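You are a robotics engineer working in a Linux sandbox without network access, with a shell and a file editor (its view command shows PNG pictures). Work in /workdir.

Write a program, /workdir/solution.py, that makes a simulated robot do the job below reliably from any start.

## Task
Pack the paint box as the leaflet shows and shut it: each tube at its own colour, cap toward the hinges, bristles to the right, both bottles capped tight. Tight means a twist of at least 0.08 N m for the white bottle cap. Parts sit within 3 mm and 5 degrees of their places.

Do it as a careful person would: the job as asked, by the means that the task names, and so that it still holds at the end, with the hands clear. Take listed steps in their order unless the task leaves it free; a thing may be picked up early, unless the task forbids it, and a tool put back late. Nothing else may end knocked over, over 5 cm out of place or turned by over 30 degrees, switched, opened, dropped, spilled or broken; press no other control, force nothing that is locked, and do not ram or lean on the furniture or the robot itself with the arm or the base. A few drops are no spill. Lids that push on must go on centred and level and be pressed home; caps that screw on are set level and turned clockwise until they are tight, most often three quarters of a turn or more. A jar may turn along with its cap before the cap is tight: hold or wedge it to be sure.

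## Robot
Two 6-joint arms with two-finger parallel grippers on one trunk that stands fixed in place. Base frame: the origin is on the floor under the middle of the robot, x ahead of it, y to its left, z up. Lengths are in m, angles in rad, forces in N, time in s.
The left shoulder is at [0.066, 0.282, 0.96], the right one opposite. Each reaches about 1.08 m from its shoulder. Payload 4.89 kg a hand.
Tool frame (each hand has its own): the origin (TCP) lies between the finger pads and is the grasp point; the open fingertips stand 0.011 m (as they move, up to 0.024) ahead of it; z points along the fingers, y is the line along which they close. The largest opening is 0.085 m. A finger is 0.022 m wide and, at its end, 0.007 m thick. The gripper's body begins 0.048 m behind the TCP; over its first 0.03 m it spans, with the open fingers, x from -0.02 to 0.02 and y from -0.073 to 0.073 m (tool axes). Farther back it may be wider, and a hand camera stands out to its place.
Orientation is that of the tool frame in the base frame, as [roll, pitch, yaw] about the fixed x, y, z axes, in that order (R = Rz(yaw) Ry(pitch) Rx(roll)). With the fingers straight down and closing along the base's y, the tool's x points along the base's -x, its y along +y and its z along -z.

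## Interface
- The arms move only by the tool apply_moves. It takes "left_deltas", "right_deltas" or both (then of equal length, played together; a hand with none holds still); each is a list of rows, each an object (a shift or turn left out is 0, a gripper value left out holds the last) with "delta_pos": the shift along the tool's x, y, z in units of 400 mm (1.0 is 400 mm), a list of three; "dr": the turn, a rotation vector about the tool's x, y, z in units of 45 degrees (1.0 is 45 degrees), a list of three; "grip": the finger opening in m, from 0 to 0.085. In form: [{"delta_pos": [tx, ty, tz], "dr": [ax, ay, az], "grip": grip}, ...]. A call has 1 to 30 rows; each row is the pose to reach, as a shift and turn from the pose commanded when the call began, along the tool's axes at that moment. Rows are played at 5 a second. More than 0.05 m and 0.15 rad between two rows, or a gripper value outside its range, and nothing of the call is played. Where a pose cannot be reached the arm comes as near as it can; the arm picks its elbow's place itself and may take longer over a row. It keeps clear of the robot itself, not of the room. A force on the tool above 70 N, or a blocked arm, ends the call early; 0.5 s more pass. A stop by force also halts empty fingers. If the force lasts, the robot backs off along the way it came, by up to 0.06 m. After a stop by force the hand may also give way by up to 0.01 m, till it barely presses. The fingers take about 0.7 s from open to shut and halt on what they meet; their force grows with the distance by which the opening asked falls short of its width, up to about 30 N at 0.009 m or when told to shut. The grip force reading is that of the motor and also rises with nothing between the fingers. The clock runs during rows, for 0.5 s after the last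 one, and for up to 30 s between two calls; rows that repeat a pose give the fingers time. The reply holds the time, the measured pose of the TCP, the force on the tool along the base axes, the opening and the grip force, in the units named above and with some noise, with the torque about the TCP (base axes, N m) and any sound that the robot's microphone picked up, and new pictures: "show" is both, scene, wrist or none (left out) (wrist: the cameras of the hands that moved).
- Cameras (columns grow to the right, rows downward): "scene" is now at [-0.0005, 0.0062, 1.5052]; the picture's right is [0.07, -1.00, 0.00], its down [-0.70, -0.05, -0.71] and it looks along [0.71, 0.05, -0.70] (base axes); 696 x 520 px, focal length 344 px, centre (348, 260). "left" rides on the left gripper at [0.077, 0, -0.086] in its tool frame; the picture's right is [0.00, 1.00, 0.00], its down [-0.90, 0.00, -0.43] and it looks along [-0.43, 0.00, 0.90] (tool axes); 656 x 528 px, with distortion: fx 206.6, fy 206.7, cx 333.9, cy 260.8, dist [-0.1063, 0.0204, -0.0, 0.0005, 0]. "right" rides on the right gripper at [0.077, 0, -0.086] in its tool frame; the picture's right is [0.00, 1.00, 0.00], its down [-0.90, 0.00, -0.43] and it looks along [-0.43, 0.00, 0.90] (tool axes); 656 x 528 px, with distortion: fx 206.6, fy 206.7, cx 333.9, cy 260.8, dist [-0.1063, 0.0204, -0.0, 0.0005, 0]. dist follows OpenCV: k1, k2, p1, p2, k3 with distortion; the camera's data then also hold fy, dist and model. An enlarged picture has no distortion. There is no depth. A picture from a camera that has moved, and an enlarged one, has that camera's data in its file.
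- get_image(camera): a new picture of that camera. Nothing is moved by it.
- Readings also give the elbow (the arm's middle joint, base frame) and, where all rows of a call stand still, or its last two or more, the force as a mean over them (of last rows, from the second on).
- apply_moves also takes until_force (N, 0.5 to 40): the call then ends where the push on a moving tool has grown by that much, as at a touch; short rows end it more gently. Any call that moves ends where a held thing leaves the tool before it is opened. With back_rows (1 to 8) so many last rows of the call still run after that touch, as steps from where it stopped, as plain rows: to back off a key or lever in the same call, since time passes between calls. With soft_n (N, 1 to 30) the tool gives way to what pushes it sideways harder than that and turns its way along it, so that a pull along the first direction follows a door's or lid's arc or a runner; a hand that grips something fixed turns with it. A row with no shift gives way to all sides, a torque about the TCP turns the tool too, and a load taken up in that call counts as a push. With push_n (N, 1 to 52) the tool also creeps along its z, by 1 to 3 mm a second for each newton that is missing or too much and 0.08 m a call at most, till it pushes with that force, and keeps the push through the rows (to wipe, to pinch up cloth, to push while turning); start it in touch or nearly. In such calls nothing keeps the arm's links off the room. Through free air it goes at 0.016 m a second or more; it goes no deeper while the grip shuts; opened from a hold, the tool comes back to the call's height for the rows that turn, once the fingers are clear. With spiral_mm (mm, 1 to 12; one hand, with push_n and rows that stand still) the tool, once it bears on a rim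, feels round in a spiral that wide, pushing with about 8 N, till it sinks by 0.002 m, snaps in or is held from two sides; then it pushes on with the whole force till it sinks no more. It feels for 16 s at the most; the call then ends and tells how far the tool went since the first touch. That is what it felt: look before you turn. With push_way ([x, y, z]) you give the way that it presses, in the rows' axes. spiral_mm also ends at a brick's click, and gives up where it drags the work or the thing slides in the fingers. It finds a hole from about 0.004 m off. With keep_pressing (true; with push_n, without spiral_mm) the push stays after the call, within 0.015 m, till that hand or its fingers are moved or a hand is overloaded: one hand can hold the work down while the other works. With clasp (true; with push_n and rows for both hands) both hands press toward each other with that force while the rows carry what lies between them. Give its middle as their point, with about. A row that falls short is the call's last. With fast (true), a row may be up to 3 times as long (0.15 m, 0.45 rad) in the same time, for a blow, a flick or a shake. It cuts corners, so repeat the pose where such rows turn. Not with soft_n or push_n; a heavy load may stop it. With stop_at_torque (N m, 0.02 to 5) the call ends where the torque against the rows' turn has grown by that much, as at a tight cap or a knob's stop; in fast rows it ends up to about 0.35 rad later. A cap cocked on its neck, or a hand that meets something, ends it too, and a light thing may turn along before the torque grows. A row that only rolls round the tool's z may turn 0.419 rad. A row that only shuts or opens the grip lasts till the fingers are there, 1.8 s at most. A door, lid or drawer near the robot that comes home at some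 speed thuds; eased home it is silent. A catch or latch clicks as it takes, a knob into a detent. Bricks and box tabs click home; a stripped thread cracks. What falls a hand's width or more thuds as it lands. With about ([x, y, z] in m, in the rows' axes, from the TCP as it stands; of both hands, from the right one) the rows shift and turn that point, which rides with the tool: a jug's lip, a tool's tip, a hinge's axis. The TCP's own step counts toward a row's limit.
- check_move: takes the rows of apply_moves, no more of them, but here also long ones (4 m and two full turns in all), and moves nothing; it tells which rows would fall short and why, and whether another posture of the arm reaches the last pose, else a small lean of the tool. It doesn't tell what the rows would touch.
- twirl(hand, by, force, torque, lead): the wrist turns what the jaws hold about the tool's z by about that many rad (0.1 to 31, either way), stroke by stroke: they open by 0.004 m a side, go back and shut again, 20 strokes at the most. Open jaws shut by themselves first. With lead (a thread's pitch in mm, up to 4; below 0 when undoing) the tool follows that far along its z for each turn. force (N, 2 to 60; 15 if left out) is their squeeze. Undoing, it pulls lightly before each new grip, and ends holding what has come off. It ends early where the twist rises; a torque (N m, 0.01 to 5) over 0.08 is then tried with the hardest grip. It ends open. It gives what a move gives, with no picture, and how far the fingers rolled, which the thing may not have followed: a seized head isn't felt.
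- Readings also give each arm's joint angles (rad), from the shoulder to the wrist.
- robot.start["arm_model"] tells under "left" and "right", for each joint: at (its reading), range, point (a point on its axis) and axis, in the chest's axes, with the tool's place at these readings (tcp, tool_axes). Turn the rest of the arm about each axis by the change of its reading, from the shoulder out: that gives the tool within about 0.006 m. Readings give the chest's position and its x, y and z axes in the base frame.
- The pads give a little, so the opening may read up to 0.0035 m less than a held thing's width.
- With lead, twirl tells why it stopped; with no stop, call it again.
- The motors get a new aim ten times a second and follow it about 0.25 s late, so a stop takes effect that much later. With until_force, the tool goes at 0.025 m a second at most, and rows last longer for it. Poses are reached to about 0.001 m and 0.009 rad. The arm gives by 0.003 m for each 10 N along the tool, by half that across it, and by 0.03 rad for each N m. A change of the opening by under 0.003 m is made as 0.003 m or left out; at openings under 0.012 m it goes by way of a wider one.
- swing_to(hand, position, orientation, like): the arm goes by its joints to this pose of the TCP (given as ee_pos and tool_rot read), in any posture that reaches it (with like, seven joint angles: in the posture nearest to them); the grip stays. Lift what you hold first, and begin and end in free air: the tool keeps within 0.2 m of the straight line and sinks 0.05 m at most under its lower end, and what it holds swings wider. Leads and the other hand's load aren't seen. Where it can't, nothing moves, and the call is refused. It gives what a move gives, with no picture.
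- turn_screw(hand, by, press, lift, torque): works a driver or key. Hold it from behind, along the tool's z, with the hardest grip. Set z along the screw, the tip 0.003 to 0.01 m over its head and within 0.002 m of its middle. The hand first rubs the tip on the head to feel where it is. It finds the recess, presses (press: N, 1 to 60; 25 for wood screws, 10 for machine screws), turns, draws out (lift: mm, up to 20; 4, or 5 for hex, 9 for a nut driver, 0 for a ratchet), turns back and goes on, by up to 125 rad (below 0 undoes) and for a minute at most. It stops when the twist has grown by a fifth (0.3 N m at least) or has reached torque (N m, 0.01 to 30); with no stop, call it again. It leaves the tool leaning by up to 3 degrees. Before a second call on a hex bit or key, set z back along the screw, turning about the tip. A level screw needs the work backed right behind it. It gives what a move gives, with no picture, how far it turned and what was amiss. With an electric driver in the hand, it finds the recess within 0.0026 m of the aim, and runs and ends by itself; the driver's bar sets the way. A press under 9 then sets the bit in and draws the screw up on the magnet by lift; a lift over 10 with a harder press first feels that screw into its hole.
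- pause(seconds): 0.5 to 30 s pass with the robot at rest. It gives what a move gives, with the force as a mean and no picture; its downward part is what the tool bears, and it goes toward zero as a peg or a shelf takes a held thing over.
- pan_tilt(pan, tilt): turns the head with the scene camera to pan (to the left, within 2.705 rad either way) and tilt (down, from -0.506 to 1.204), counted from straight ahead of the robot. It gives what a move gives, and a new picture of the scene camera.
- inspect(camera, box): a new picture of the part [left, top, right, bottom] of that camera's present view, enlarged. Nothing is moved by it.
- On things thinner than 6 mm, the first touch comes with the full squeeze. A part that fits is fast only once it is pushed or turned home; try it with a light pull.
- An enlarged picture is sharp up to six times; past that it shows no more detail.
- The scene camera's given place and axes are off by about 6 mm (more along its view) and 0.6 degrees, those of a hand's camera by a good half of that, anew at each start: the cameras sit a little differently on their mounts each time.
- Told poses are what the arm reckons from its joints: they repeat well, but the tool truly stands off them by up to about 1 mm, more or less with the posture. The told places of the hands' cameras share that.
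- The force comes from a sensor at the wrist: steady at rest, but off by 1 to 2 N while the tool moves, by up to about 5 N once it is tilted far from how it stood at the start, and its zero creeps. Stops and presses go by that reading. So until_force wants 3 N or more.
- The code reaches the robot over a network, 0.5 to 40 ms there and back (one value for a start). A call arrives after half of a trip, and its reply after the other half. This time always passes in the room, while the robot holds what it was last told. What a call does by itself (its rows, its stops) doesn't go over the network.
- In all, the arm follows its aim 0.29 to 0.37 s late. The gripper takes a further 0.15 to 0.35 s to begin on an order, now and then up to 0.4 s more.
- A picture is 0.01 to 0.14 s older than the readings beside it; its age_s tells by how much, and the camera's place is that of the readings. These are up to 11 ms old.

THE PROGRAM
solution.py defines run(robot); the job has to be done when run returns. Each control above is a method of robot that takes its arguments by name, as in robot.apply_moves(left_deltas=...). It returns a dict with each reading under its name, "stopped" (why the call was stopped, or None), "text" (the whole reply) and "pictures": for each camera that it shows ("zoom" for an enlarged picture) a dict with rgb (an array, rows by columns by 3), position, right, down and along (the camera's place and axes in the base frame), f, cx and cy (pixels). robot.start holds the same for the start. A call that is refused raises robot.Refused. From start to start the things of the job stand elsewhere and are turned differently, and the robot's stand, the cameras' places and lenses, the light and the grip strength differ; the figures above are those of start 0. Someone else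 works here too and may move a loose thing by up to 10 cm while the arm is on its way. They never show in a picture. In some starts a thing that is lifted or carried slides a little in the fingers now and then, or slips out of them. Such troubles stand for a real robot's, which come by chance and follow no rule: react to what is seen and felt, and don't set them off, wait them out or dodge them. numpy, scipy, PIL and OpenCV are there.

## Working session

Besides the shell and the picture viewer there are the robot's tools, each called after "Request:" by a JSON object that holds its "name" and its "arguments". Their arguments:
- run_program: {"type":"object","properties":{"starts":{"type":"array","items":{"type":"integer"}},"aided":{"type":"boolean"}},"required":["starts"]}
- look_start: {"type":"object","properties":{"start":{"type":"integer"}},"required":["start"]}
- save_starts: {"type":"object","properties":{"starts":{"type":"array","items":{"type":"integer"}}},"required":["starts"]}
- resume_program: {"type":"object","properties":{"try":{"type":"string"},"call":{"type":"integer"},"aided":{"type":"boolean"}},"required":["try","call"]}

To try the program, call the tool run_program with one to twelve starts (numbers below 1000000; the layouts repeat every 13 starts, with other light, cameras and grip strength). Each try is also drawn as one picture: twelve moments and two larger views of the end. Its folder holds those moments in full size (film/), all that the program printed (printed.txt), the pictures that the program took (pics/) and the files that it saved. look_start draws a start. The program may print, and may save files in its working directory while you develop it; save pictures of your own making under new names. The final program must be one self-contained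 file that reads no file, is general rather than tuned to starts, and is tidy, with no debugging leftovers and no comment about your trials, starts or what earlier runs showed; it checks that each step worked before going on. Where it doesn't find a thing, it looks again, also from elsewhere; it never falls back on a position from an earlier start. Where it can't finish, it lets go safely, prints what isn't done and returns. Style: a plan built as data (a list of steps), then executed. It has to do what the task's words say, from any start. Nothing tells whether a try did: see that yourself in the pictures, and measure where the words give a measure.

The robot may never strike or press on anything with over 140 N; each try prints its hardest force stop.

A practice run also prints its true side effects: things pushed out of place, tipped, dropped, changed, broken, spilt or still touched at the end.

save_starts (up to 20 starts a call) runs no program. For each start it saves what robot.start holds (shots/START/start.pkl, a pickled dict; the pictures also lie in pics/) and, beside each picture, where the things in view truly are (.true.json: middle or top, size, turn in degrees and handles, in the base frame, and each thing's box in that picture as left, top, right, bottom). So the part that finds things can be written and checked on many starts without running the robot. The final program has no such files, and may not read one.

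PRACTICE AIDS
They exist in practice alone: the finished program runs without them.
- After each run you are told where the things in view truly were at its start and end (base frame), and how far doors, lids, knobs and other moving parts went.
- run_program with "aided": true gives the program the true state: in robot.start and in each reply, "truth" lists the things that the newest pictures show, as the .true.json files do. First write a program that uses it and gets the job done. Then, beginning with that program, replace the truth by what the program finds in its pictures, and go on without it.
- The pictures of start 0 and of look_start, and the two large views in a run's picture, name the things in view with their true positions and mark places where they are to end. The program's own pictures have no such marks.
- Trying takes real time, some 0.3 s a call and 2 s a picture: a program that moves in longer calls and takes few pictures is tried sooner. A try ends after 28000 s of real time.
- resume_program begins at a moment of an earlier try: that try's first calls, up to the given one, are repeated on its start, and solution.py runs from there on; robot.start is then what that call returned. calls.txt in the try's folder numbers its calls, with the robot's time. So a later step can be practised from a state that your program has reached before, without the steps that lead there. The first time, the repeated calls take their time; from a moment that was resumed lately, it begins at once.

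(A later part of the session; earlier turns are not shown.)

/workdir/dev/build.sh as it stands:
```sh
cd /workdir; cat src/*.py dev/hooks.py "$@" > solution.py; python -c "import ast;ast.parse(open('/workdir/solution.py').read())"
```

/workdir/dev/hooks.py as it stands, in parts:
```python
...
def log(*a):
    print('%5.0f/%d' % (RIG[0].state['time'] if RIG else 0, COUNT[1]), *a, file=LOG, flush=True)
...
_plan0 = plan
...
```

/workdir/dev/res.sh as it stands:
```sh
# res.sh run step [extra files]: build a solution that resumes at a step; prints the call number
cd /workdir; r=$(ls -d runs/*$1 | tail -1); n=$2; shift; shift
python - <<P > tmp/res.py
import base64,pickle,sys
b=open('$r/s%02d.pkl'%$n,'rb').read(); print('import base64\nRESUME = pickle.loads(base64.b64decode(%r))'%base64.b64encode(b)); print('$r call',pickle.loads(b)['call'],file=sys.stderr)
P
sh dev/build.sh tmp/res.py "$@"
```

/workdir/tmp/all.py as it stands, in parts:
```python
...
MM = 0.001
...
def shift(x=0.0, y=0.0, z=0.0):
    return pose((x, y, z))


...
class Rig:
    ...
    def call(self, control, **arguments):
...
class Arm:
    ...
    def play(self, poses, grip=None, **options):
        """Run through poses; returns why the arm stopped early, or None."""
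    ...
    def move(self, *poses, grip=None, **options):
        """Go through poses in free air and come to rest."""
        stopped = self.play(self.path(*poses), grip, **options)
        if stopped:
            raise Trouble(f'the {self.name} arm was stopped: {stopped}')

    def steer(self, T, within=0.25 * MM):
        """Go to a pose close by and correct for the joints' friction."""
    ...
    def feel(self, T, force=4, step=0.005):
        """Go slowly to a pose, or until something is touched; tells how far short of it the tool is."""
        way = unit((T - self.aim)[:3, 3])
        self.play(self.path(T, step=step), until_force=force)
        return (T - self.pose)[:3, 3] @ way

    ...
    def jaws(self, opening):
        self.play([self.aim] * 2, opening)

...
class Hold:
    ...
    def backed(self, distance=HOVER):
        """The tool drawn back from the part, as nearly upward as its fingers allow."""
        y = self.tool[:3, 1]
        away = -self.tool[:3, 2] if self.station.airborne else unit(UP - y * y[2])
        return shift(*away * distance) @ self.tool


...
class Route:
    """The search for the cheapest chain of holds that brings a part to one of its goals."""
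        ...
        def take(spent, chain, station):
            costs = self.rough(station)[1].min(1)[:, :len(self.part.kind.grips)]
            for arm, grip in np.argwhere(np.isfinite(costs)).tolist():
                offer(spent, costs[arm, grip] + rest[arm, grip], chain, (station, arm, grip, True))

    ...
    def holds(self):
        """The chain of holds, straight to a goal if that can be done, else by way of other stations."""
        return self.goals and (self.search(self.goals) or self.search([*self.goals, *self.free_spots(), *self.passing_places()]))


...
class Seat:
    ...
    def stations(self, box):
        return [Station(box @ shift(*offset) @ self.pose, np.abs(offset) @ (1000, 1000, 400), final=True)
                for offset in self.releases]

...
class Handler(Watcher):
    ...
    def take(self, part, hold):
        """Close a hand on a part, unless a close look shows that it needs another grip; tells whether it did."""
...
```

Request:
{"name": "run_program", "arguments": {"starts": [29,40,41,43], "aided": true}}

```text
start 29: the program ran to its end; ended at 951 s after 574 calls; force stops 0; side effects: none; picture: runs/028_start29/film.png
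truly, at the start (base frame, m): walnut paint box middle [0.813, 0.015, 0.771], turned -88.0 degrees; small white paint tube middle [0.864, 0.354, 0.758], turned -83.0 degrees; small yellow paint tube middle [0.726, 0.289, 0.758], turned -83.0 degrees; small ochre paint tube middle [0.867, 0.232, 0.758], turned -88.0 degrees; small orange paint tube middle [0.722, 0.41, 0.758], turned -93.0 degrees; small crimson paint tube middle [0.865, 0.292, 0.758], turned -93.0 degrees; small violet paint tube middle [0.727, 0.228, 0.758], turned -93.0 degrees; small blue paint tube middle [0.724, 0.35, 0.758], turned -88.0 degrees; small umber paint tube middle [0.862, 0.414, 0.758], turned -88.0 degrees; tube keeper bar middle [0.665, 0.011, 0.759], turned -88.0 degrees; box divider middle [0.904, -0.378, 0.767], turned -88.0 degrees; box dipper middle [0.612, -0.262, 0.756], turned -89.0 degrees; square medium bottle middle [0.924, -0.197, 0.777], turned -88.0 degrees; square medium bottle middle [0.967, -0.28, 0.777], turned 13.0 degrees; short black brush middle [0.692, -0.294, 0.768], turned -88.0 degrees; short black brush middle [0.732, -0.293, 0.768], turned -88.0 degrees
truly, at the end (base frame, m): walnut paint box middle [0.811, 0.014, 0.771], turned -88.0 degrees; small white paint tube middle [0.853, 0.141, 0.764], turned -89.0 degrees; small yellow paint tube middle [0.854, 0.106, 0.764], turned -88.0 degrees; small ochre paint tube middle [0.854, 0.069, 0.764], turned -88.0 degrees; small orange paint tube middle [0.857, 0.033, 0.764], turned -89.0 degrees; small crimson paint tube middle [0.858, -0.003, 0.764], turned -88.0 degrees; small violet paint tube middle [0.859, -0.037, 0.764], turned -88.0 degrees; small blue paint tube middle [0.86, -0.075, 0.764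], turned -88.0 degrees; small umber paint tube middle [0.861, -0.109, 0.764], turned -88.0 degrees; tube keeper bar middle [0.824, 0.015, 0.781], turned -88.0 degrees; box divider middle [0.758, 0.002, 0.773], turned -88.0 degrees; box dipper middle [0.758, -0.028, 0.773], turned -154.0 degrees; square medium bottle middle [0.761, -0.116, 0.783], turned 93.0 degrees; short black brush middle [0.78, 0.088, 0.783], turned -89.0 degrees; short black brush middle [0.728, 0.086, 0.783], turned -88.0 degrees; short black brush middle [0.754, 0.087, 0.782], turned -89.0 degrees
there is no way to move the keeper bar
there is no way to move the dipper
solution.py:2072: UserWarning: Gimbal lock detected. Setting third angle to zero since it is not possible to uniquely determine all angles.
  if after: after(self, r, memo, *a, **k)
the dipper is not where it was
the brush is not where it was
apply_moves was refused: row 1 steps farther than a row can; nothing moved
Stopped, as the lid is not shut. Not done: shut the lid

start 40: the program ran to its end; ended at 520 s after 293 calls; force stops 0; side effects: paints violet broken; picture: runs/028_start40/film.png
truly, at the start (base frame, m): walnut paint box middle [0.822, 0.012, 0.771], turned -91.0 degrees; small white paint tube middle [0.891, 0.347, 0.758], turned -86.0 degrees; small yellow paint tube middle [0.75, 0.29, 0.758], turned -86.0 degrees; small ochre paint tube middle [0.888, 0.225, 0.758], turned -91.0 degrees; small orange paint tube middle [0.753, 0.412, 0.758], turned -96.0 degrees; small crimson paint tube middle [0.89, 0.286, 0.758], turned -96.0 degrees; small violet paint tube middle [0.748, 0.229, 0.758], turned -96.0 degrees; small blue paint tube middle [0.751, 0.351, 0.758], turned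 -91.0 degrees; small umber paint tube middle [0.909, 0.46, 0.746], turned 105.0 degrees; tube keeper bar middle [0.663, 0.101, 0.759], turned -93.0 degrees; box divider middle [0.893, -0.385, 0.767], turned -91.0 degrees; box dipper middle [0.936, -0.472, 0.755], turned 53.0 degrees; square medium bottle middle [0.902, -0.219, 0.777], turned -121.0 degrees; square medium bottle middle [0.91, -0.324, 0.777], turned -166.0 degrees; short black brush middle [0.685, -0.29, 0.768], turned -91.0 degrees; short black brush middle [0.725, -0.291, 0.768], turned -91.0 degrees
truly, at the end (base frame, m): walnut paint box middle [0.822, 0.012, 0.771], turned -91.0 degrees; small white paint tube middle [0.871, 0.136, 0.764], turned -91.0 degrees; small yellow paint tube middle [0.871, 0.101, 0.764], turned -91.0 degrees; small ochre paint tube middle [0.869, 0.065, 0.764], turned -91.0 degrees; small orange paint tube middle [0.87, 0.029, 0.764], turned -92.0 degrees; small crimson paint tube middle [0.868, -0.008, 0.764], turned -91.0 degrees; small violet paint tube middle [0.868, -0.044, 0.764], turned -91.0 degrees; small blue paint tube middle [0.751, 0.351, 0.758], turned -91.0 degrees; small umber paint tube middle [0.909, 0.46, 0.746], turned 105.0 degrees; tube keeper bar middle [0.663, 0.101, 0.759], turned -93.0 degrees; box divider middle [0.893, -0.385, 0.767], turned -91.0 degrees; box dipper middle [0.936, -0.472, 0.755], turned 53.0 degrees; square medium bottle middle [0.902, -0.219, 0.777], turned -121.0 degrees; square medium bottle middle [0.91, -0.324, 0.777], turned -166.0 degrees; short black brush middle [0.685, -0.29, 0.768], turned -91.0 degrees; short black brush middle [0.725, -0.291, 0.768], turned -91.0 degrees
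measured one
the left arm was stopped: stopped in row 2 (left hand): the arm was blocked; the commanded pose is now the measured one
the left arm was stopped: stopped in row 3 (left hand): the arm was blocked; the commanded pose is now the measured one
the left arm was stopped: stopped in row 3 (left hand): the arm was blocked (forearm on something outside); the commanded pose is now the measured one
the left arm was stopped: stopped in row 3 (left hand): the arm was blocked; the commanded pose is now the measured one
the left arm was stopped: stopped in row 2 (left hand): the arm was blocked; the commanded pose is now the measured one
the left arm was stopped: stopped in row 2 (left hand): the arm was blocked (forearm on something outside); the commanded pose is now the measured one
the left arm was stopped: stopped in row 2 (left hand): the arm was blocked (forearm on something outside); the commanded pose is now the measured one
the left arm was stopped: stopped in row 2 (left hand): the arm was blocked (forearm on something outside); the commanded pose is now the measured one
the left arm was stopped: stopped in row 4 (left hand): the arm was blocked; the commanded pose is now the measured one
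the left arm was stopped: stopped in row 3 (left hand): the arm was blocked (forearm on something outside); the commanded pose is now the measured one
the left arm was stopped: stopped in row 3 (left hand): the arm was blocked; the commanded pose is now the measured one
the left arm was stopped: stopped in row 3 (left hand): the arm was blocked (forearm on something outside); the commanded pose is now the measured one
the left arm was stopped: stopped in row 3 (left hand): the arm was blocked (forearm on something outside); the commanded pose is now the measured one
the left arm was stopped: stopped in row 3 (left hand): the arm was blocked; the commanded pose is now the measured one
the left arm was stopped: stopped in row 3 (left hand): the arm was blocked (forearm on something outside); the commanded pose is now the measured one
Stopped, as the violet tube is not in its place. Not done: lay the violet tube in its slot; lay the blue tube in its slot; lay the umber tube in its slot; lay the keeper bar over the tubes; slide the divider in; stand the dipper in its socket; stand a bottle in its socket; stand a bottle in its socket; screw a cap on tight; screw a cap on tight; lay a brush in the racks; lay a brush in the racks; lay a brush in the racks; shut the lid

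start 41: the program ran to its end; ended at 801 s after 511 calls; force stops 0; side effects: none; picture: runs/028_start41/film.png
truly, at the start (base frame, m): walnut paint box middle [0.825, 0.01, 0.771], turned -90.0 degrees; small white paint tube middle [0.886, 0.347, 0.758], turned -85.0 degrees; small yellow paint tube middle [0.746, 0.286, 0.758], turned -85.0 degrees; small ochre paint tube middle [0.886, 0.225, 0.758], turned -90.0 degrees; small orange paint tube middle [0.746, 0.408, 0.758], turned -95.0 degrees; small crimson paint tube middle [0.886, 0.286, 0.758], turned -95.0 degrees; small violet paint tube middle [0.746, 0.225, 0.758], turned -95.0 degrees; small blue paint tube middle [0.746, 0.347, 0.758], turned -90.0 degrees; small umber paint tube middle [0.886, 0.408, 0.758], turned -90.0 degrees; tube keeper bar middle [0.677, 0.01, 0.759], turned -90.0 degrees; box divider middle [0.905, -0.385, 0.767], turned -90.0 degrees; box dipper middle [0.817, -0.415, 0.767], turned 92.0 degrees; square medium bottle middle [0.914, -0.187, 0.777], turned -156.0 degrees; square medium bottle middle [1.005, -0.312, 0.765], turned 5.0 degrees; short black brush middle [0.695, -0.295, 0.768], turned -90.0 degrees; short black brush middle [0.735, -0.295, 0.768], turned -90.0 degrees
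truly, at the end (base frame, m): walnut paint box middle [0.824, 0.01, 0.771], turned -90.0 degrees; small white paint tube middle [0.871, 0.135, 0.764], turned -90.0 degrees; small yellow paint tube middle [0.87, 0.099, 0.764], turned -91.0 degrees; small ochre paint tube middle [0.872, 0.064, 0.764], turned -90.0 degrees; small orange paint tube middle [0.871, 0.028, 0.764], turned -90.0 degrees; small crimson paint tube middle [0.871, -0.009, 0.764], turned -90.0 degrees; small violet paint tube middle [0.871, -0.044, 0.764], turned -90.0 degrees; small blue paint tube middle [0.871, -0.08, 0.764], turned -90.0 degrees; small umber paint tube middle [0.87, -0.115, 0.764], turned -90.0 degrees; tube keeper bar middle [0.837, 0.009, 0.781], turned 90.0 degrees; box divider middle [0.771, 0.0, 0.773], turned -90.0 degrees; box dipper middle [0.771, -0.03, 0.773], turned 32.0 degrees; short black brush middle [0.796, 0.084, 0.783], turned -90.0 degrees; short black brush middle [0.745, 0.083, 0.782], turned -90.0 degrees; short black brush middle [0.771, 0.083, 0.782], turned -90.0 degrees; white bottle cap middle [0.77, -0.073, 0.804], turned -175.0 degrees

start 43: the program ran to its end; ended at 545 s after 272 calls; force stops 0; side effects: paints white broken; picture: runs/028_start43/film.png
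truly, at the start (base frame, m): walnut paint box middle [0.829, 0.116, 0.771], turned -92.0 degrees; small white paint tube middle [0.9, 0.451, 0.758], turned -87.0 degrees; small yellow paint tube middle [0.758, 0.395, 0.758], turned -87.0 degrees; small ochre paint tube middle [0.896, 0.329, 0.758], turned -92.0 degrees; small orange paint tube middle [0.762, 0.517, 0.758], turned -97.0 degrees; small crimson paint tube middle [0.898, 0.39, 0.758], turned -97.0 degrees; small violet paint tube middle [0.756, 0.334, 0.758], turned -97.0 degrees; small blue paint tube middle [0.76, 0.456, 0.758], turned -92.0 degrees; small umber paint tube middle [0.902, 0.512, 0.758], turned -92.0 degrees; tube keeper bar middle [0.67, 0.103, 0.759], turned 81.0 degrees; box divider middle [0.896, -0.281, 0.767], turned -92.0 degrees; box dipper middle [0.61, -0.232, 0.755], turned 35.0 degrees; square medium bottle middle [0.927, -0.102, 0.777], turned -92.0 degrees; square medium bottle middle [0.924, -0.18, 0.777], turned 17.0 degrees; short black brush middle [0.689, -0.184, 0.768], turned -92.0 degrees; short black brush middle [0.729, -0.186, 0.768], turned -92.0 degrees
truly, at the end (base frame, m): walnut paint box middle [0.829, 0.116, 0.771], turned -92.0 degrees; small white paint tube middle [0.879, 0.24, 0.764], turned -89.0 degrees; small yellow paint tube middle [0.758, 0.395, 0.758], turned -87.0 degrees; small ochre paint tube middle [0.896, 0.329, 0.758], turned -92.0 degrees; small orange paint tube middle [0.762, 0.517, 0.758], turned -97.0 degrees; small crimson paint tube middle [0.898, 0.39, 0.758], turned -97.0 degrees; small violet paint tube middle [0.756, 0.334, 0.758], turned -97.0 degrees; small blue paint tube middle [0.76, 0.456, 0.758], turned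 -92.0 degrees; small umber paint tube middle [0.902, 0.512, 0.758], turned -92.0 degrees; tube keeper bar middle [0.67, 0.103, 0.759], turned 81.0 degrees; box divider middle [0.896, -0.281, 0.767], turned -92.0 degrees; box dipper middle [0.61, -0.232, 0.755], turned 35.0 degrees; square medium bottle middle [0.927, -0.102, 0.777], turned -92.0 degrees; square medium bottle middle [0.924, -0.18, 0.777], turned 17.0 degrees; short black brush middle [0.689, -0.184, 0.768], turned -92.0 degrees; short black brush middle [0.729, -0.186, 0.768], turned -92.0 degrees
the fingers did not close on the white tube
there is no way to move the white tube
the white tube is not where it was
the white tube is not where it was
the white tube is not where it was
the white tube is not where it was
the white tube is not where it was
the white tube is not where it was
Stopped, as the white tube is not in its place. Not done: lay the white tube in its slot; lay the yellow tube in its slot; lay the ochre tube in its slot; lay the orange tube in its slot; lay the crimson tube in its slot; lay the violet tube in its slot; lay the blue tube in its slot; lay the umber tube in its slot; lay the keeper bar over the tubes; slide the divider in; stand the dipper in its socket; stand a bottle in its socket; stand a bottle in its socket; screw a cap on tight; screw a cap on tight; lay a brush in the racks; lay a brush in the racks; lay a brush in the racks; shut the lid
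```

```bash
cd /workdir; head -70 runs/028_start43/log.txt | cut -c1-230
```

```text
    0/0 == step 0 find the box and the parts
   17/12   box v6 True [-2.1 -3.6 -0.4  0.   0.   0. ]
   17/12   found v6 missing []
   17/12 == step 1 turn the box to face the robot
   17/12 == step 2 lay the white tube in its slot
   17/12 route white tube 1s l(0.92,0.45) y3 l0/-5 o12 c0.0 | l(0.90,0.24) y-2 l-0/-5 o3 c0.9
   54/17   settled v8 white tube [80, 80, 80] [ 0.7  1.  -0.3 -0.   0.   0.1]
   54/17     err [1.  0.9 0.5]
   57/19   feel 0.1 [0.1 0.8 0.1] [ 0.  -0.4  0.4]
   59/20   jaws 20.3 -> 21.6 2.1 [-0.1  0.2  0.2]
   60/21   jaws 33.5 -> 33.3 0.0 [ 0.1 -0.2  0.4]
   63/22    > apply_moves stopped in row 2 (left hand): the held thing left the tool; the commanded pose is now the measured one
   63/22   jaws 19.8 -> 20.1 0.1 [ 0.2 -0.3  0.8]
   64/23   jaws 33.5 -> 33.6 0.2 [ 0.1 -0.3  0.5]
   66/24   jaws 19.3 -> 19.5 0.1 [ 0.  -0.3  0.3]
   67/25   jaws 33.5 -> 33.6 0.0 [0.1 0.  0.5]
   69/26   jaws 18.7 -> 18.9 0.0 [0.1 0.  0.5]
   70/27   jaws 33.5 -> 33.6 0.0 [ 0.3 -0.2  0.4]
   72/28   jaws 18.1 -> 18.0 0.0 [ 0.  -0.4  0.4]
   73/29   jaws 33.5 -> 33.9 0.0 [ 0.1 -0.1  0.8]
   75/30   jaws 17.5 -> 18.0 0.0 [0.1 0.  0.4]
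   76/31   jaws 33.5 -> 33.9 0.0 [ 0.  -0.2  0.2]
   78/32   jaws 33.5 -> 33.9 0.0 [ 0.3 -0.5  0.4]
   79/33 TROUBLE the fingers did not close on the white tube [80, 80] [80, 80]
   80/34 route white tube 0s l(0.92,0.45) y3 l1/-15 o12 c0.2 | l(0.90,0.24) y-2 l-0/-15 o3 c1.1
   83/38   settled v10 white tube [49, 50, 50] [-2.4  0.  -0.   0.  -0.  -0.2]
   83/38     err [0.9 2.4 0.4]
   87/40   feel -0.3 [-0.2 -0.1 -0.3] [ 0.5 -0.6  0.7]
   89/41   jaws 20.1 -> 20.1 0.0 [ 0.6 -0.5  0.7]
   90/42   jaws 33.5 -> 33.9 0.1 [ 0.4 -0.5  0.6]
   92/43   jaws 19.6 -> 20.1 0.1 [ 0.5 -0.4  0.5]
   93/44   jaws 33.5 -> 33.9 0.1 [ 0.4 -0.6  0.9]
   95/45   jaws 19.1 -> 18.9 0.1 [ 0.6 -0.4  0.6]
   96/46   jaws 33.5 -> 33.9 0.0 [ 0.5 -0.3  0.6]
   98/47   jaws 18.5 -> 18.9 0.0 [ 0.2 -0.4  0.8]
   99/48   jaws 33.5 -> 33.9 0.1 [ 0.5 -0.4  0.6]
  101/49   jaws 17.9 -> 18.0 0.1 [ 0.2 -0.3  0.9]
  102/50   jaws 33.5 -> 33.9 0.0 [ 0.4 -0.4  0.7]
  104/51   jaws 17.3 -> 17.7 2.3 [ 0.5 -0.2  0.7]
  105/52 route white tube 0s l(0.90,0.24) y-2 l-0/-15 o3 c1.1
  108/54   box v11 True [ 0.6  0.1  1.1 -0.  -0.   0.1]
  108/55   load v12 [44, 43] [ 0.3 -0.1 -0.3  0.1  0.   0.2] err [0.6 0.5 1. ]
  111/57   box v13 True [ 0.4 -0.1 -0.4  0.  -0.  -0. ]
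  111/58   load v14 [47, 53] [-0.2  0.7  0.1 -0.1 -0.  -0.1] err [0.8 1.1 0.3]
  119/63   feel -0.5 [ 0.3  0.2 -0.5] [ 0.1 -0.7 -0.3]
  120/64   jaws 20.5 -> 20.4 0.1 [0.4 0.4 1. ]
  121/66   box v15 True [ 0.2  0.2 -0.3  0.  -0.   0.1]
  124/70   box v17 True [-0.7  0.   0.5 -0.   0.  -0. ]
  124/70   settled v17 white tube [57, 56, 57] [ 0.5 -0.1 -0.3 -0.8 -0.3  0.3]
  124/70     err [ 0.7 -1.1  0.9]
  124/70 seated white tube False [57] [3.1 0.2 0.2 0.  0.5 3.5] err [ 0.7 -1.1  0.9]
  124/70 route white tube 1s 
  124/70 TROUBLE there is no way to move the white tube [56, 57] [56, 57]
  136/77   box v20 True [-0.1  0.  -0.1  0.  -0.   0. ]
  136/77   find_near v20 white tube [56, 57, 57, 57] False 
  152/86   box v24 True [-0.4  0.  -1.2 -0.   0.1 -0.1]
  152/86   found v24 ('white tube', False)
  173/96   box v28 True [ 0.3  0.   0.3  0.  -0.1 -0. ]
  173/96   found v28 ('white tube', [662.0, -242.0, 759.0])
  173/96 route white tube 0s l(0.66,-0.27) y-97 l-10/1 o12 c0.5 | l(0.90,0.24) y-2 l-0/-10 o3 c1.0
  188/101   settled v30 white tube [24, 23, 20] [-1.5 -0.2 -0.1  0.   0.   0.2]
  188/101 TROUBLE the white tube is not where it was [23, 20] [29, 26]
  205/111   box v34 True [ 0.1 -0.1  0.2  0.  -0.   0. ]
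  205/111   found v34 ('white tube', False)
  218/117   box v37 True [ 0.2 -1.2  0.6 -0.   0.   0.1]
  218/117   find_near v37 white tube [17, 20, 22, 23] False 
  237/127   box v41 True [-0.3  1.  -0.5 -0.  -0.  -0.1]
  237/127   found v41 ('white tube', False)
  258/137   box v45 True [ 0.1  0.2 -0.1  0.  -0.  -0.1]
  258/137   found v45 ('white tube', [676.0, 255.0, 747.0])
```

```bash
cd /workdir && grep -n "== step 7" -A50 runs/028_start40/log.txt | cut -c1-230; grep -h "jaws" runs/028_start{40,41,29}/log.txt | awk '$3>15 && $3<22' | cut -c1-60 | column -c 200 | head -50
```

```text
105:  274/168 == step 7 lay the violet tube in its slot
106-  274/168 route violet tube 0s l(0.77,0.23) y-7 l-2/-20 o12 c0.3 | l(0.89,-0.04) y-1 l-0/-20 o3 c1.2
107-  278/172   settled v54 violet tube [85, 85, 82] [ 0.  -0.2 -0.6 -0.   0.   0.1]
108-  278/172     err [ 0.6 -0.5 -0. ]
109-  283/175   feel -0.2 [ 0.   0.3 -0.2] [0.5 1.8 0.3]
110-  285/176    > apply_moves stopped in row 2 (left hand): the held thing left the tool; the commanded pose is now the measured one
111-  285/176   jaws 19.9 -> 23.5 2.1 [0.5 1.7 0.4]
112-  287/177   jaws 33.5 -> 33.2 0.0 [0.6 1.9 0.8]
113-  288/178   jaws 19.4 -> 19.1 0.1 [0.4 1.9 0.8]
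114-  290/179   jaws 33.5 -> 33.2 0.1 [0.6 1.9 0.6]
115-  291/180   jaws 18.9 -> 19.1 0.1 [0.6 1.8 0.5]
116-  292/181   jaws 33.5 -> 33.2 0.0 [0.4 1.9 0.6]
117-  294/182   jaws 18.3 -> 18.5 0.5 [0.5 1.8 0.7]
118-  295/183   jaws 33.5 -> 33.7 0.0 [0.6 2.  0.3]
119-  297/184   jaws 17.7 -> 18.5 1.5 [0.8 1.8 0.4]
120-  298/185   jaws 33.5 -> 33.2 0.0 [0.7 1.8 0.5]
121-  301/186   jaws 17.1 -> 18.5 3.2 [0.8 2.2 0.6]
122-  302/187 route violet tube 0s l(0.89,-0.04) y-2 l-1/-20 o6 c1.1
123-  305/189   box v55 True [-0.   0.3  0.2  0.  -0.  -0.1]
124-  305/190   load v56 [60, 50] [ 0.1  1.3  0.2  0.1 -0.   0.2] err [ 0.6  1.1 -0.9]
125-  307/192   box v57 True [ 0.3 -0.2  0.3 -0.   0.   0.1]
126-  307/193   load v58 [66, 68] [-0.   0.1  0.2  0.1 -0.   0.2] err [ 0.8  0.9 -0.6]
127-  314/198   feel 0.6 [0.5 0.  0.6] [0.7 3.1 2.4]
128-  316/199   jaws 24.5 -> 24.0 0.0 [1.7 3.5 2.1]
129-  317/201   box v59 True [-0.3 -0.2 -0.3  0.  -0.   0.1]
130-  320/205   box v61 True [ 0.2 -0.   0.2 -0.   0.  -0. ]
131-  320/205   settled v61 violet tube [53, 67, 63] [-0.  -0.   0.1 -0.5 -0.8  0. ]
132-  320/205     err [ 0.3 -1.7 -0.3]
133-  320/205 seated violet tube False [63] [2.5 1.1 0.3 0.  0.2 1.2] err [ 0.3 -1.7 -0.3]
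134-  320/205 route violet tube 3s 
135-  320/205 TROUBLE there is no way to move the violet tube [67, 63] [67, 63]
136-  330/208   jaws 85.0 -> 85.1 0.0 [0.7 2.2 0.1]
137-  339/214   box v64 True [ 0.2  0.3  0.2 -0.  -0.1 -0.1]
138-  339/214   find_near v64 violet tube [82, 82, 85, 85] False 
139-  359/224   box v68 True [ 0.2 -0.2  0.5 -0.   0.   0.2]
140-  359/224   found v68 ('violet tube', [708.0, -280.0, 747.0]) ('bottle', False) ('brush', False) ('brush', False)
141-  359/224 route violet tube 0s r(0.71,-0.26) y73 l29/-9 o12 c1.5 | r(0.89,-0.04) y-1 l-1/-30 o3 c1.5
142-  379/228   settled v70 violet tube [5, 6, 6] [ 3.8  0.9 -0.1 -0.   0.3  1.8]
143-  379/228 TROUBLE the violet tube is not where it was [6, 6] [25, 27]
144-  386/231   jaws 85.0 -> 85.1 0.2 [ 0.4  0.1 -0.1]
145-  398/240   box v74 True [ 0.2 -0.5  0.3  0.   0.   0.1]
146-  398/240   found v74 ('violet tube', [755.0, -229.0, 759.0]) ('bottle', [920.0, -323.0, 767.0]) ('brush', [784.0, -321.0, 742.0]) ('brush', [689.0, -311.0, 748.0])
147-  398/240 route violet tube 0s r(0.73,-0.23) y6 l-2/20 o12 c0.3 | r(0.89,-0.04) y179 l-0/-20 o3 c1.8
148-  415/244   settled v76 violet tube [5, 5, 5] [-5.   1.6 -4.3 -2.1  5.4 -3.7]
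149-  415/244 TROUBLE the violet tube is not where it was [5, 5] [34, 34]
150-  421/247   jaws 85.0 -> 84.7 0.1 [ 1.1  0.3 -1.3]
151-  435/256   box v80 True [ 0.   0.1 -0.1 -0.   0.1 -0.2]
152-  435/256   found v80 ('violet tube', [906.0, 625.0, 759.0])
153-  435/256 route violet tube 1s l(0.88,0.62) y11 l0/-0 o12 c0.0 | l(0.61,0.27) y-91 l0/-0 o6 c0.3 | r(0.61,0.27) y89 l10/-0 o12 c0.4 | r(0.89,-0.04) y-1 l-0/-10 o3 c1.0
154-  447/258    > apply_moves the left forearm leant on something, up to 63 N | stopped in row 11 (left hand): the arm was blocked (forearm on something outside); the commanded pose is now the measured one
155-  447/258 TROUBLE the left arm was stopped: stopped in row 11 (left hand): the arm was blocked (forearm on something outside); the commanded pose is now the measured one [20, 20] [27, 27]bash: column: command not found
```

```bash
cd /workdir && for r in runs/028*; do echo $r; awk '/== step/{s=$4} /jaws/{ if (s>=2 && s<=9 && $4+0<22 && $4+0>10) printf "%s:%s>%s/%s  ", s,$4,$6,$7; else if (s>=2 && s<=9 && $3+0<22 && $3+0>10 && $2=="jaws") printf "%s:%s>%s/%s  ", s,$3,$5,$6 } /left the tool/{printf "LEFT "}' $r/log.txt; echo; done; for r in runs/02[3456]*; do echo $r; cut -c1-150 $r/log.txt | grep -v "err\|settled\|route\|feel" | head -42; done
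```

```text
runs/028_start29
2:20.3>21.2/3.6  3:20.3>21.2/4.1  4:20.3>21.2/3.8  5:20.3>21.2/3.5  6:20.1>21.2/3.6  7:20.1>21.2/3.9  8:19.9>20.9/3.9  9:19.9>20.9/2.7  LEFT 
runs/028_start40
2:20.3>21.6/2.4  3:20.3>21.1/2.3  4:20.3>21.1/2.5  5:20.3>21.1/2.7  6:20.1>21.1/2.2  LEFT 6:19.6>25.5/2.7  6:20.1>19.6/0.0  6:19.6>19.6/0.1  6:19.1>19.6/2.0  6:18.5>19.6/2.4  LEFT 7:19.9>23.5/2.1  7:19.4>19.1/0.1  7:18.9>19.1/0.1  7:18.3>18.5/0.5  7:17.7>18.5/1.5  7:17.1>18.5/3.2  
runs/028_start41
2:20.3>21.1/3.7  3:20.3>21.1/3.2  4:20.3>21.1/4.0  5:20.3>21.1/2.7  6:20.1>21.1/2.6  7:19.9>20.9/2.5  8:19.9>20.9/2.5  9:19.9>20.9/3.0  
runs/028_start43
2:20.3>21.6/2.1  LEFT 2:19.8>20.1/0.1  2:19.3>19.5/0.1  2:18.7>18.9/0.0  2:18.1>18.0/0.0  2:17.5>18.0/0.0  2:20.1>20.1/0.0  2:19.6>20.1/0.1  2:19.1>18.9/0.1  2:18.5>18.9/0.0  2:17.9>18.0/0.1  2:17.3>17.7/2.3  2:20.5>20.4/0.1  
runs/023_start29
  144/88   jaws 23.0 -> 23.2 0.2 [ 0.  -0.2  0.3]
  144/89      then 23.2 0.1
  146/90    > apply_moves stopped in row 2 (left hand): the held thing left the tool; the commanded pose is now the measured one
  146/90   jaws 20.0 -> 28.8 1.0 [ 0.2 -0.4  0.3]
  147/91      then 19.6 0.2
  148/92   jaws 17.0 -> 17.3 0.8 [ 0.2 -0.2  0.2]
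  149/93      then 17.3 0.5
  152/94   jaws 14.0 -> 16.4 11.9 [ 0.  -0.1  0.5]
  153/95      then 16.4 12.3
  155/96   jaws 11.0 -> 14.0 16.2 [ 0.  -0.1  0.4]
  156/97      then 14.0 16.3
  157/98   jaws 33.5 -> 34.0 0.1 [ 0.1 -0.1  0.5]
  167/107   jaws 25.0 -> 24.8 0.1 [-0.2  0.2  0.6]
  168/108      then 24.8 0.1
  170/109   jaws 22.0 -> 22.0 0.1 [-0.2  0.1  0.6]
  171/110      then 22.0 0.1
  172/111   jaws 19.0 -> 20.9 7.8 [-0.2  0.1  0.7]
  174/112      then 20.9 7.7
  175/113   jaws 16.0 -> 17.6 8.2 [-0.2  0.2  0.8]
  176/114      then 17.6 8.9
  178/115   jaws 13.0 -> 15.7 15.0 [-0.5  0.2  0.6]
  179/116      then 15.7 14.9
  181/117   jaws 10.0 -> 12.8 14.5 [-0.2  0.1  0.5]
  182/118      then 12.8 14.3
  184/119   jaws 33.5 -> 33.7 0.1 [0.1 0.1 0.6]
  194/128   jaws 24.0 -> 23.6 0.1 [0.1 0.1 0.4]
  195/129      then 23.6 0.0
  196/130   jaws 21.0 -> 21.2 1.5 [0.2 0.2 0.2]
  197/131      then 21.2 1.8
  199/132    > apply_moves stopped in row 2 (left hand): the held thing left the tool; the commanded pose is now the measured one
  199/132   jaws 18.0 -> 18.7 1.2 [0.1 0.1 0.7]
  200/133      then 18.7 0.8
  202/134   jaws 15.0 -> 16.7 7.3 [0.  0.1 0.6]
  203/135      then 16.7 7.2
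  204/136   jaws 12.0 -> 14.8 15.5 [0.1 0.  0.6]
  205/137      then 14.8 15.6
  207/138   jaws 33.5 -> 33.7 0.0 [-0.1 -0.1  0.7]
  216/147   jaws 17.0 -> 19.3 11.1 [-0.4  0.4  0.9]
  217/148      then 19.3 10.8
  219/149   jaws 14.0 -> 16.7 14.3 [-0.2  0.3  0.8]
  220/150      then 16.7 14.9
  222/151   jaws 11.0 -> 14.0 15.8 [-0.2  0.1  0.8]
runs/024_start29
  144/88   jaws 23.0 -> 23.2 0.0 [0.1 0.  0.3]
  145/89      then 23.2 0.1
  146/90   jaws 20.0 -> 17.6 28.4 [-0.4 -0.1  0.5]
  147/91      then 20.3 0.2
  148/93    > apply_moves stopped in row 1 (left hand): the held thing left the tool; the commanded pose is now the measured one
  148/93      lifted 20.3 0.0
  151/96   jaws 33.5 -> 33.1 0.1 [0.1 0.5 0.7]
  161/105   jaws 23.0 -> 23.2 0.1 [0.  0.  0.5]
  162/106      then 23.2 0.1
  163/107   jaws 20.0 -> 18.0 29.4 [-0.2  0.   1. ]
  164/108      then 20.3 0.0
  165/110    > apply_moves stopped in row 1 (left hand): the held thing left the tool; the commanded pose is now the measured one
  165/110      lifted 20.3 0.0
  168/113   jaws 33.5 -> 33.7 0.1 [0.2 0.  0.4]
  178/122   jaws 0.0 -> 6.8 41.0 [0.1 0.  0.4]
  179/123      then 5.9 40.3
  180/125      lifted 5.9 39.8
  185/128   jaws 33.5 -> 34.0 0.1 [0.  0.2 0.4]
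  194/137   jaws 19.0 -> 21.2 6.9 [0.2 0.2 0.6]
  195/138      then 21.2 6.7
  196/140      lifted 21.2 6.5
  200/143   jaws 33.5 -> 33.7 0.0 [ 0.2 -0.2  0.5]
  212/154   jaws 20.0 -> 21.2 4.9 [0.1 0.3 0.7]
  213/155      then 21.2 4.7
  215/157      lifted 21.2 4.6
  219/160   jaws 33.5 -> 33.7 0.0 [-0.1  0.2  0.6]
  225/164   jaws 85.0 -> 85.1 0.2 [ 0.4  0.6 -0.1]
runs/025_start29
  151/93    > apply_moves stopped in row 2 (left hand): the held thing left the tool; the commanded pose is now the measured one
  181/113 orange 19 20.9/8 19.6/0 19.6/0 19.6/3 19.6/1 19.6/1 19.6/0 19.6/2 19.6/1 19.6/0 19.6/0 19.6/2
  190/117   jaws 33.5 -> 33.1 0.1 [-0.1  0.2  0.4]
  208/130    > apply_moves stopped in row 2 (left hand): the held thing left the tool; the commanded pose is now the measured one
  235/148 crimson 18 19.6/9 19.6/6 27.5/0 18.4/1 18.4/0 18.4/0 18.4/0 18.4/0 18.4/0 18.4/0 18.4/0 18.4/0
  239/150 TROUBLE the crimson tube is not seen in the fingers [80, 77] [25, 22]
  245/152   jaws 33.5 -> 33.7 0.0 [-0.1 -0.1  0.4]
  257/161    > apply_moves stopped in row 2 (left hand): the held thing left the tool; the commanded pose is now the measured one
  291/183 violet 17 23.6/1 16.7/1 17.3/0 17.3/0 17.3/0 17.3/0 17.3/0 17.3/0 17.3/0 17.3/0 17.3/0 17.3/0
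  296/185 TROUBLE the violet tube is not seen in the fingers [88, 88] [16, 25]
  301/187   jaws 33.5 -> 33.1 0.0 [-0.1  0.4  0.7]
  318/198    > apply_moves stopped in row 2 (left hand): the held thing left the tool; the commanded pose is now the measured one
  347/218 blue 19.5 21.6/6 19.6/0 20.0/0 20.0/0 20.0/0 20.0/0 20.0/0 20.0/0 20.0/0 20.0/0 20.0/0 20.0/0
  351/220 TROUBLE the blue tube is not seen in the fingers [88, 88] [14, 30]
  357/222   jaws 33.5 -> 34.0 0.0 [0.  0.1 0.5]
  400/253 umber 20 21.2/4 21.2/4 21.2/4 21.2/4 21.2/4 21.2/4 21.2/5 21.2/4 21.2/4 21.2/4 21.2/4 21.2/4
  410/257   jaws 33.5 -> 33.7 0.0 [-0.2 -0.1  0.8]
  416/260   jaws 85.0 -> 85.1 0.0 [0.5 0.6 0. ]
runs/026_start29
  144/89 predicted 21.495479256765364
  155/97    > apply_moves stopped in row 1 (left hand): the held thing left the tool; the commanded pose is now the measured one
  191/125 orange 19 33.1>20.3/9(1.5s)20.3/8 28.8>20.9/5(1.3s)20.9/6 25.2>19.6/0(2.0s)19.6/1 33.1>19.6/1(1.7s)19.6/1 28.4>19.6/0(1.3s)19.6/0 25.6>19.6/
  193/126   jaws 33.5 -> 33.7 0.0 [-0.3  0.4  0.4]
  201/133 predicted 21.49547077491153
  205/135    > apply_moves stopped in row 1 (left hand): the held thing left the tool; the commanded pose is now the measured one
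  249/169 crimson 18 33.7>26.5/1(2.5s)18.0/0 28.8>18.0/0(1.3s)18.0/0 25.9>18.0/0(1.4s)18.0/0 34.0>18.0/0(1.3s)18.0/0 28.8>18.0/0(1.3s)18.0/0 25.9>18.0
  250/170   jaws 33.5 -> 34.0 0.1 [0.1 0.4 0.7]
  262/180 predicted 21.295771315996213
  309/216 violet 17 34.0>18.4/7(2.1s)18.4/7 28.8>18.7/5(1.1s)18.7/4 25.2>25.6/0(2.4s)17.6/0 33.7>17.6/0(1.3s)17.6/0 28.4>17.6/0(1.5s)17.6/0 25.6>17.6/
  311/217   jaws 33.5 -> 33.7 0.0 [0.3 0.4 0.8]
  322/227 predicted 21.49513989560202
  325/229    > apply_moves stopped in row 1 (left hand): the held thing left the tool; the commanded pose is now the measured one
  368/263 blue 19.5 33.7>26.5/1(2.0s)20.0/0 28.8>20.0/0(1.3s)20.0/0 25.9>20.0/0(1.1s)20.0/0 34.0>20.0/0(1.3s)20.0/0 28.8>20.0/0(1.3s)20.0/0 25.9>20.0/
  369/264   jaws 33.5 -> 34.0 0.0 [-0.1  0.2  0.4]
  381/274 predicted 21.495361126364784
  427/310 umber 20 34.0>21.2/3(1.4s)21.2/4 28.8>21.2/4(1.3s)21.2/4 25.9>21.2/4(1.3s)21.2/4 23.9>21.2/4(1.6s)21.2/4 34.0>21.2/4(1.3s)21.2/4 28.8>21.2/4
  428/311   jaws 33.5 -> 34.0 0.2 [-0.4  0.1  0.8]
  434/314   jaws 85.0 -> 85.1 0.0 [-0.2  0.7 -0.1]
```

```bash
cd /workdir && ls tmp/*.py dev/; cat tmp/x*.py 2>/dev/null | head -60; tail -45 runs/026_start29/solution.py | cut -c1-220; grep -rl check_move runs/*/calls.txt | head
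```

```text
tmp/all.py
tmp/e.py
tmp/res.py
tmp/t.py
tmp/t1.py
tmp/t2.py
tmp/t3.py
tmp/upto.py
tmp/v.py
tmp/x.py

dev/:
ba.py
build.sh
build0.sh
e1.py
e2.py
ed.py
hooks.py
lib.py
m0.py
meas.py
mont.py
pfit.py
pk2png.py
res.sh
rig0.py
sv.py
t1.py
t10.py
t11.py
t12.py
t13.py
t14.py
t15.py
t16.py
t17.py
t18.py
t19.py
t2.py
t20.py
t21.py
t22.py
t23.py
t24.py
t25.py
t26.py
t27.py
t28.py
t29.py
t3.py
t30.py
t31.py
t32.py
t33.py
t34.py
t4.py
t5.py
t6.py
t7.py
t8.py
t9.py
tri.py
upto.sh
x1.py
x2.py
x3.py
x4.py
xlib.py
def _exp(pk):
    S = pk.scene
    ramps = {'orange': 19, 'crimson': 18, 'violet': 17, 'blue': 19.5, 'umber': 20}
    for name, o in ramps.items():
        part = S.tubes[name]
        hold = Route(S, pk.rig.arms, part, _plan0(S)[5][3].stations(S.box)).holds()[0]
        pk.grasp = lambda *a: None
        pk.take(part, hold); arm = hold.arm
        arm.steer(hold.backed(0.028), 0.7 * MM); arm.feel(hold.tool, 5); out = []
        P = apply(inv(arm.pose) @ part.pose, part.shape.points); P = P[(np.abs(P[:, 0]) < .011) & (P[:, 2] < tip_ahead(.021))]; log('predicted', np.ptp(P[:, 1]) * 1000)
        for k in range(12):
            arm.play([arm.aim] * 2, (33.5, 28.5, 25.5, 23.7)[k % (4 if name == 'umber' else 3)] * MM); w = arm.width; t = pk.rig.state['time']
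            arm.play([arm.aim], o * MM); out.append('%.1f>%.1f/%.0f(%.1fs)' % (w * 1000, arm.width * 1000, arm.read('gripper_force'), pk.rig.state['time'] - t))
            pk.rig.call('pause', seconds=0.5); out[-1] += '%.1f/%.0f' % (arm.width * 1000, arm.read('gripper_force'))
        log(name, o, *out)
        arm.jaws(hold.opening); arm.move(hold.backed())
def plan(scene): return [('x', _exp)]
def snapshot(pk, i):
    S = pk.scene
    pickle.dump(dict(step=i, call=COUNT[1], bench=S.bench, box=S.box, lid=S.lid, grey=S.grey, poses=[p.pose for p in S.parts], arms=[(a.aim, a.mount, a.held and S.parts.index(a.held), a.in_hand, a.held_width) for a in pk
                     state={k: v for k, v in pk.rig.state.items() if k != 'pictures'}, lenses={k: {**v, 'rgb': v['rgb'].shape} for k, v in pk.rig.lenses.items()}), open('s%02d.pkl' % i, 'wb'))
RESUME = None
_plan0 = plan
def plan(scene):
    def logged(i, words, action):
        def f(pk, *a):
            snapshot(pk, i); log('== step', i, words); return action(pk, *a)
        return f
    steps = [(w, logged(i, w, act), *a) for i, (w, act, *a) in enumerate(_plan0(scene))]
    return steps[RESUME['step']:] if RESUME else steps
_pinit = Packer.__init__
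def _resumed(self, robot):
    if RESUME:
        class R:
            start = {**RESUME['state'], 'pictures': {k: {**v, 'rgb': np.zeros(v['rgb'], np.uint8)} for k, v in RESUME['lenses'].items()}}
            def __getattr__(s, n): return getattr(robot, n)
        _pinit(self, R()); S = self.scene; COUNT[1] = RESUME['call']
        S.bench, S.box, S.lid, S.grey = (RESUME[k] for k in ('bench', 'box', 'lid', 'grey'))
        for p, T in zip(S.parts, RESUME['poses']): p.pose = T
        for a, (aim, mount, held, in_hand, w) in zip(self.rig.arms, RESUME['arms']):
            a.aim, a.mount, a.held, a.in_hand, a.held_width = aim, mount, None if held is None else S.parts[held], in_hand, w
    else: _pinit(self, robot)
Packer.__init__ = _resumed
import base64
RESUME = pickle.loads(base64.b64decode(b'gASVgy0AAAAAAAB9lCiMBHN0ZXCUSwWMBGNhbGyUS1CMBWJlbmNolIwWbnVtcHkuX2NvcmUubXVsdGlhcnJheZSMDF9yZWNvbnN0cnVjdJSTlIwFbnVtcHmUjAduZGFycmF5lJOUSwCFlEMBYpSHlFKUKEsBSwRLBIaUaAeMBWR0eXBllJO
def _exp(pk):
    S = pk.scene
    ramps = {'orange': 19, 'crimson': 18, 'violet': 17, 'blue': 19.5, 'umber': 20}
    for name, o in ramps.items():
        part = S.tubes[name]
        hold = Route(S, pk.rig.arms, part, _plan0(S)[5][3].stations(S.box)).holds()[0]
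        pk.grasp = lambda *a: None
        pk.take(part, hold); arm = hold.arm
        arm.steer(hold.backed(0.028), 0.7 * MM); arm.feel(hold.tool, 5); out = []
        P = apply(inv(arm.pose) @ part.pose, part.shape.points); P = P[(np.abs(P[:, 0]) < .011) & (P[:, 2] < tip_ahead(.021))]; log('predicted', np.ptp(P[:, 1]) * 1000)
        for k in range(12):
            arm.play([arm.aim] * 2, (33.5, 28.5, 25.5, 23.7)[k % (4 if name == 'umber' else 3)] * MM); w = arm.width; t = pk.rig.state['time']
            arm.play([arm.aim], o * MM); out.append('%.1f>%.1f/%.0f(%.1fs)' % (w * 1000, arm.width * 1000, arm.read('gripper_force'), pk.rig.state['time'] - t))
            pk.rig.call('pause', seconds=0.5); out[-1] += '%.1f/%.0f' % (arm.width * 1000, arm.read('gripper_force'))
        log(name, o, *out)
        arm.jaws(hold.opening); arm.move(hold.backed())
def plan(scene): return [('x', _exp)]
```

```bash
cd /workdir && sed -n 17,26p runs/028_start43/calls.txt | cut -c1-400; grep -n "== step 6" -A22 runs/028_start40/log.txt | cut -c1-200; grep "^ *[0-9]*/[0-9]* *jaws" runs/028_start41/log.txt | sed -n 17,60p | cut -c1-50 | paste - - -
```

```text
17 53.6 s inspect
18 55.3 s apply_moves
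19 57.4 s apply_moves
20 58.9 s apply_moves
21 60.4 s apply_moves
22 62.8 s apply_moves
23 64.1 s apply_moves
24 65.6 s apply_moves
25 67.1 s apply_moves
26 68.6 s apply_moves
65:  156/105 == step 6 lay the crimson tube in its slot
66-  156/105 route crimson tube 0s l(0.91,0.28) y-7 l-2/-15 o12 c0.2 | l(0.89,-0.01) y-1 l-0/-15 o6 c0.9
67-  160/109   settled v36 crimson tube [89, 89, 87] [-0.3  0.3 -0.8 -0.   0.   0.2]
68-  160/109     err [-0.1  0.3 -0.1]
69-  165/112   feel -0.3 [ 0.4 -0.4 -0.3] [0.1 1.3 0.4]
70-  166/113   jaws 20.1 -> 21.1 2.2 [0.3 1.2 0.8]
71-  168/114   jaws 33.5 -> 34.1 0.2 [0.3 1.3 0.5]
72-  171/115    > apply_moves stopped in row 2 (left hand): the held thing left the tool; the commanded pose is now the measured one
73-  171/115   jaws 19.6 -> 25.5 2.7 [0.2 1.1 0.5]
74-  172/116 route crimson tube 0s l(0.89,-0.01) y-1 l-0/-15 o3 c1.0
75-  176/118   box v37 True [-0.1  0.4  0.1  0.  -0.  -0.1]
76-  176/119   load v38 [36, 37] [ 12.6   0.1   5.1  -0.  -23.3  -0.1] err [-13.  -35.7  39.2]
77-  176/119 route crimson tube 5s 
78-  194/121   feel -0.2 [ 0.4  0.6 -0.2] [ 0.3 -0.1  0.6]
79-  195/122   jaws 31.5 -> 31.7 0.1 [0.2 0.1 0.8]
80-  196/123 TROUBLE there is no way to move the crimson tube [89, 87] [36, 37]
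81-  205/130   box v41 False [0. 0. 0. 0. 0. 0.]
82-  205/130   find_near v41 crimson tube [7, 87, 89, 89] False 
83-  221/139   box v45 True [ 0.6 -0.1  1.3 -0.  -0.   0.1]
84-  221/139   found v45 ('crimson tube', [890.0, 287.0, 758.0]) ('bottle', False) ('brush', False) ('brush', False)
85-  221/139 route crimson tube 0s l(0.91,0.29) y-7 l-7/-14 o12 c0.2 | l(0.89,-0.01) y-1 l-0/-15 o6 c0.9
86-  244/144   settled v47 crimson tube [70, 70, 64] [-0.6  0.4  0.7  0.4  4.8 -0.2]
87-  244/144     err [1.  1.3 0.1]
  288/206   jaws 3.0 -> 12.1 24.4 [-0.8  0.1  0.6]	  311/220   jaws 18.1 -> 18.0 0.1 [-0.1  0.4  0.1]	  318/224   jaws 85.0 -> 84.7 0.0 [ 0.   1.2 -0.6]
  330/233   jaws -5.0 -> 4.0 27.4 [ 0.2 -0.4  0. ]	  350/246   jaws 10.0 -> 9.9 0.1 [ 0.5 -0.2  0.3]	  360/254   jaws 85.0 -> 85.1 0.1 [-0.2 -0.4 -0.6]
  371/262   jaws -5.0 -> 4.0 26.8 [-0.9  0.6  0. ]	  391/278   jaws 10.0 -> 9.9 0.0 [-1.   1.   0.7]	  397/282   jaws 85.0 -> 85.1 0.1 [ 0.2  1.4 -0.4]
  410/291   jaws 23.0 -> 31.9 23.8 [ 0.6 -0.2 -0.2	  426/304   jaws 37.9 -> 38.1 0.0 [ 0.6 -0.1  0.2]	  440/313   jaws 23.0 -> 30.8 29.9 [ 0.2 -0.5 -0.2
  456/326   jaws 36.8 -> 36.7 0.1 [ 0.4  0.1 -0.1]	  471/336   jaws 23.0 -> 30.8 29.6 [-0.1 -0.6  0. 	  488/349   jaws 36.8 -> 36.7 0.1 [0.5 0.1 0.3]
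  503/359   jaws 16.0 -> 24.9 29.9 [0.1 0.1 0.1]	  516/372   jaws 30.9 -> 30.8 0.1 [0.1 0.  0.3]	  577/383   jaws 35.0 -> 34.8 0.0 [0.7 0.  0. ]
  591/395   jaws 16.0 -> 24.9 25.6 [0.4 0.2 0.2]	  605/408   jaws 30.9 -> 30.8 0.0 [ 0.9  0.  -0.3]	  665/419   jaws 35.0 -> 34.8 0.1 [ 0.3 -0.2  0.2]
  681/432   jaws -0.4 -> 8.8 31.2 [ 0.  -0.6 -0.2]	  698/445   jaws 14.8 -> 14.3 0.1 [-0.5 -0.2  0. ]	  712/456   jaws -0.4 -> 8.4 30.8 [0.5 0.  0. ]
  729/469   jaws 14.4 -> 14.3 0.1 [ 0.3 -0.4  0.1]	  750/482   jaws -0.4 -> 8.8 31.7 [0.5 0.2 0.1]	  764/493   jaws 11.6 -> 11.7 0.2 [ 0.9  0.1 -0.2]
  772/497   jaws 85.0 -> 85.1 0.1 [-0.1 -0.2 -0.8]	  780/502   jaws 34.0 -> 40.0 24.4 [3.2 1.9 1. ]	  794/506   jaws 60.0 -> 59.6 0.0 [ 2.   1.9 -1.6]
  801/511   jaws 85.0 -> 85.1 0.0 [ 0.7  1.6 -0.3]		
```

```bash
cd /workdir && cat > tmp/x.py <<'E'
def _exp(pk):
    S = pk.scene; rb = pk.rig.robot
    def trace(arm, n):
        out = []; t0 = pk.rig.state['time']
        for k in range(n):
            time.sleep(0.04)
            r = rb.check_move(left_deltas=[{'delta_pos': [0, 0, -0.001]}])
            if 'left_gripper_width' not in r:
                r = rb.inspect(camera='left', box=[300, 200, 420, 300]) if k < 0 else None
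                break
            out.append('%.2f:%.1f/%.0f' % (r['time'] - t0, r['left_gripper_width'] * 1000, r['left_gripper_force']))
        r = pk.rig.call('pause', seconds=0.5); out.append('| %.1f/%.1f' % (arm.width * 1000, arm.squeeze))
        return ' '.join(out)
    log(rb.check_move(left_deltas=[{'delta_pos': [0, 0, -0.001]}]))
    tests = [('white', 'move', 19.5), ('yellow', 'move', 19), ('ochre', 'still', 19.5), ('orange', 'move', 18), ('crimson', 'move2', 19.5), ('violet', 'ramp', 19.5), ('blue', 'force', 19.5), ('umber', 'still', 20.3)]
    for name, how, o in tests:
        part = S.tubes[name]
        hold = Route(S, pk.rig.arms, part, _plan0(S)[4][3].stations(S.box)).holds()[0]
        pk.grasp = lambda *a: None
        pk.take(part, hold); arm = hold.arm
        arm.steer(hold.backed(0.028), 0.7 * MM); arm.feel(hold.tool, 5); T = arm.aim
        for k in range(6):
            arm.play([T @ shift(z=-0.0012 * (how != 'still'))] * 2, 33.5 * MM); t = pk.rig.state['time']
            if how == 'ramp':
                rows = [arm.rows([T @ shift(z=-0.0003 * (3 - i))], w * MM)[0] for i, w in enumerate((29.5, 26.1, 22.8, 19.5))]
                pk.rig.call('apply_moves', left_deltas=rows); arm.aim = T
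            elif how == 'move2': arm.play([T] * 6, o * MM)
            elif how == 'force': arm.play([T], o * MM, until_force=30)
            else: arm.play([T], o * MM)
            log(name, how, o, '%.1f/%.1f (%.1fs)' % (arm.width * 1000, arm.squeeze, pk.rig.state['time'] - t), trace(arm, 20))
            if arm.squeeze < 1.2: break
            if k == 5:
                arm.move(shift(z=0.02) @ T); log('   up %.1f/%.1f' % (arm.width * 1000, arm.squeeze)); arm.move(T); arm.play([T] * 3, o * MM); log('   again %.1f/%.1f' % (arm.width * 1000, arm.squeeze))
        arm.jaws(hold.opening); arm.move(hold.backed())
def plan(scene): return [('x', _exp)]
E
sh dev/res.sh 028_start43 2 tmp/x.py
```

```text
runs/028_start43 call 12
```

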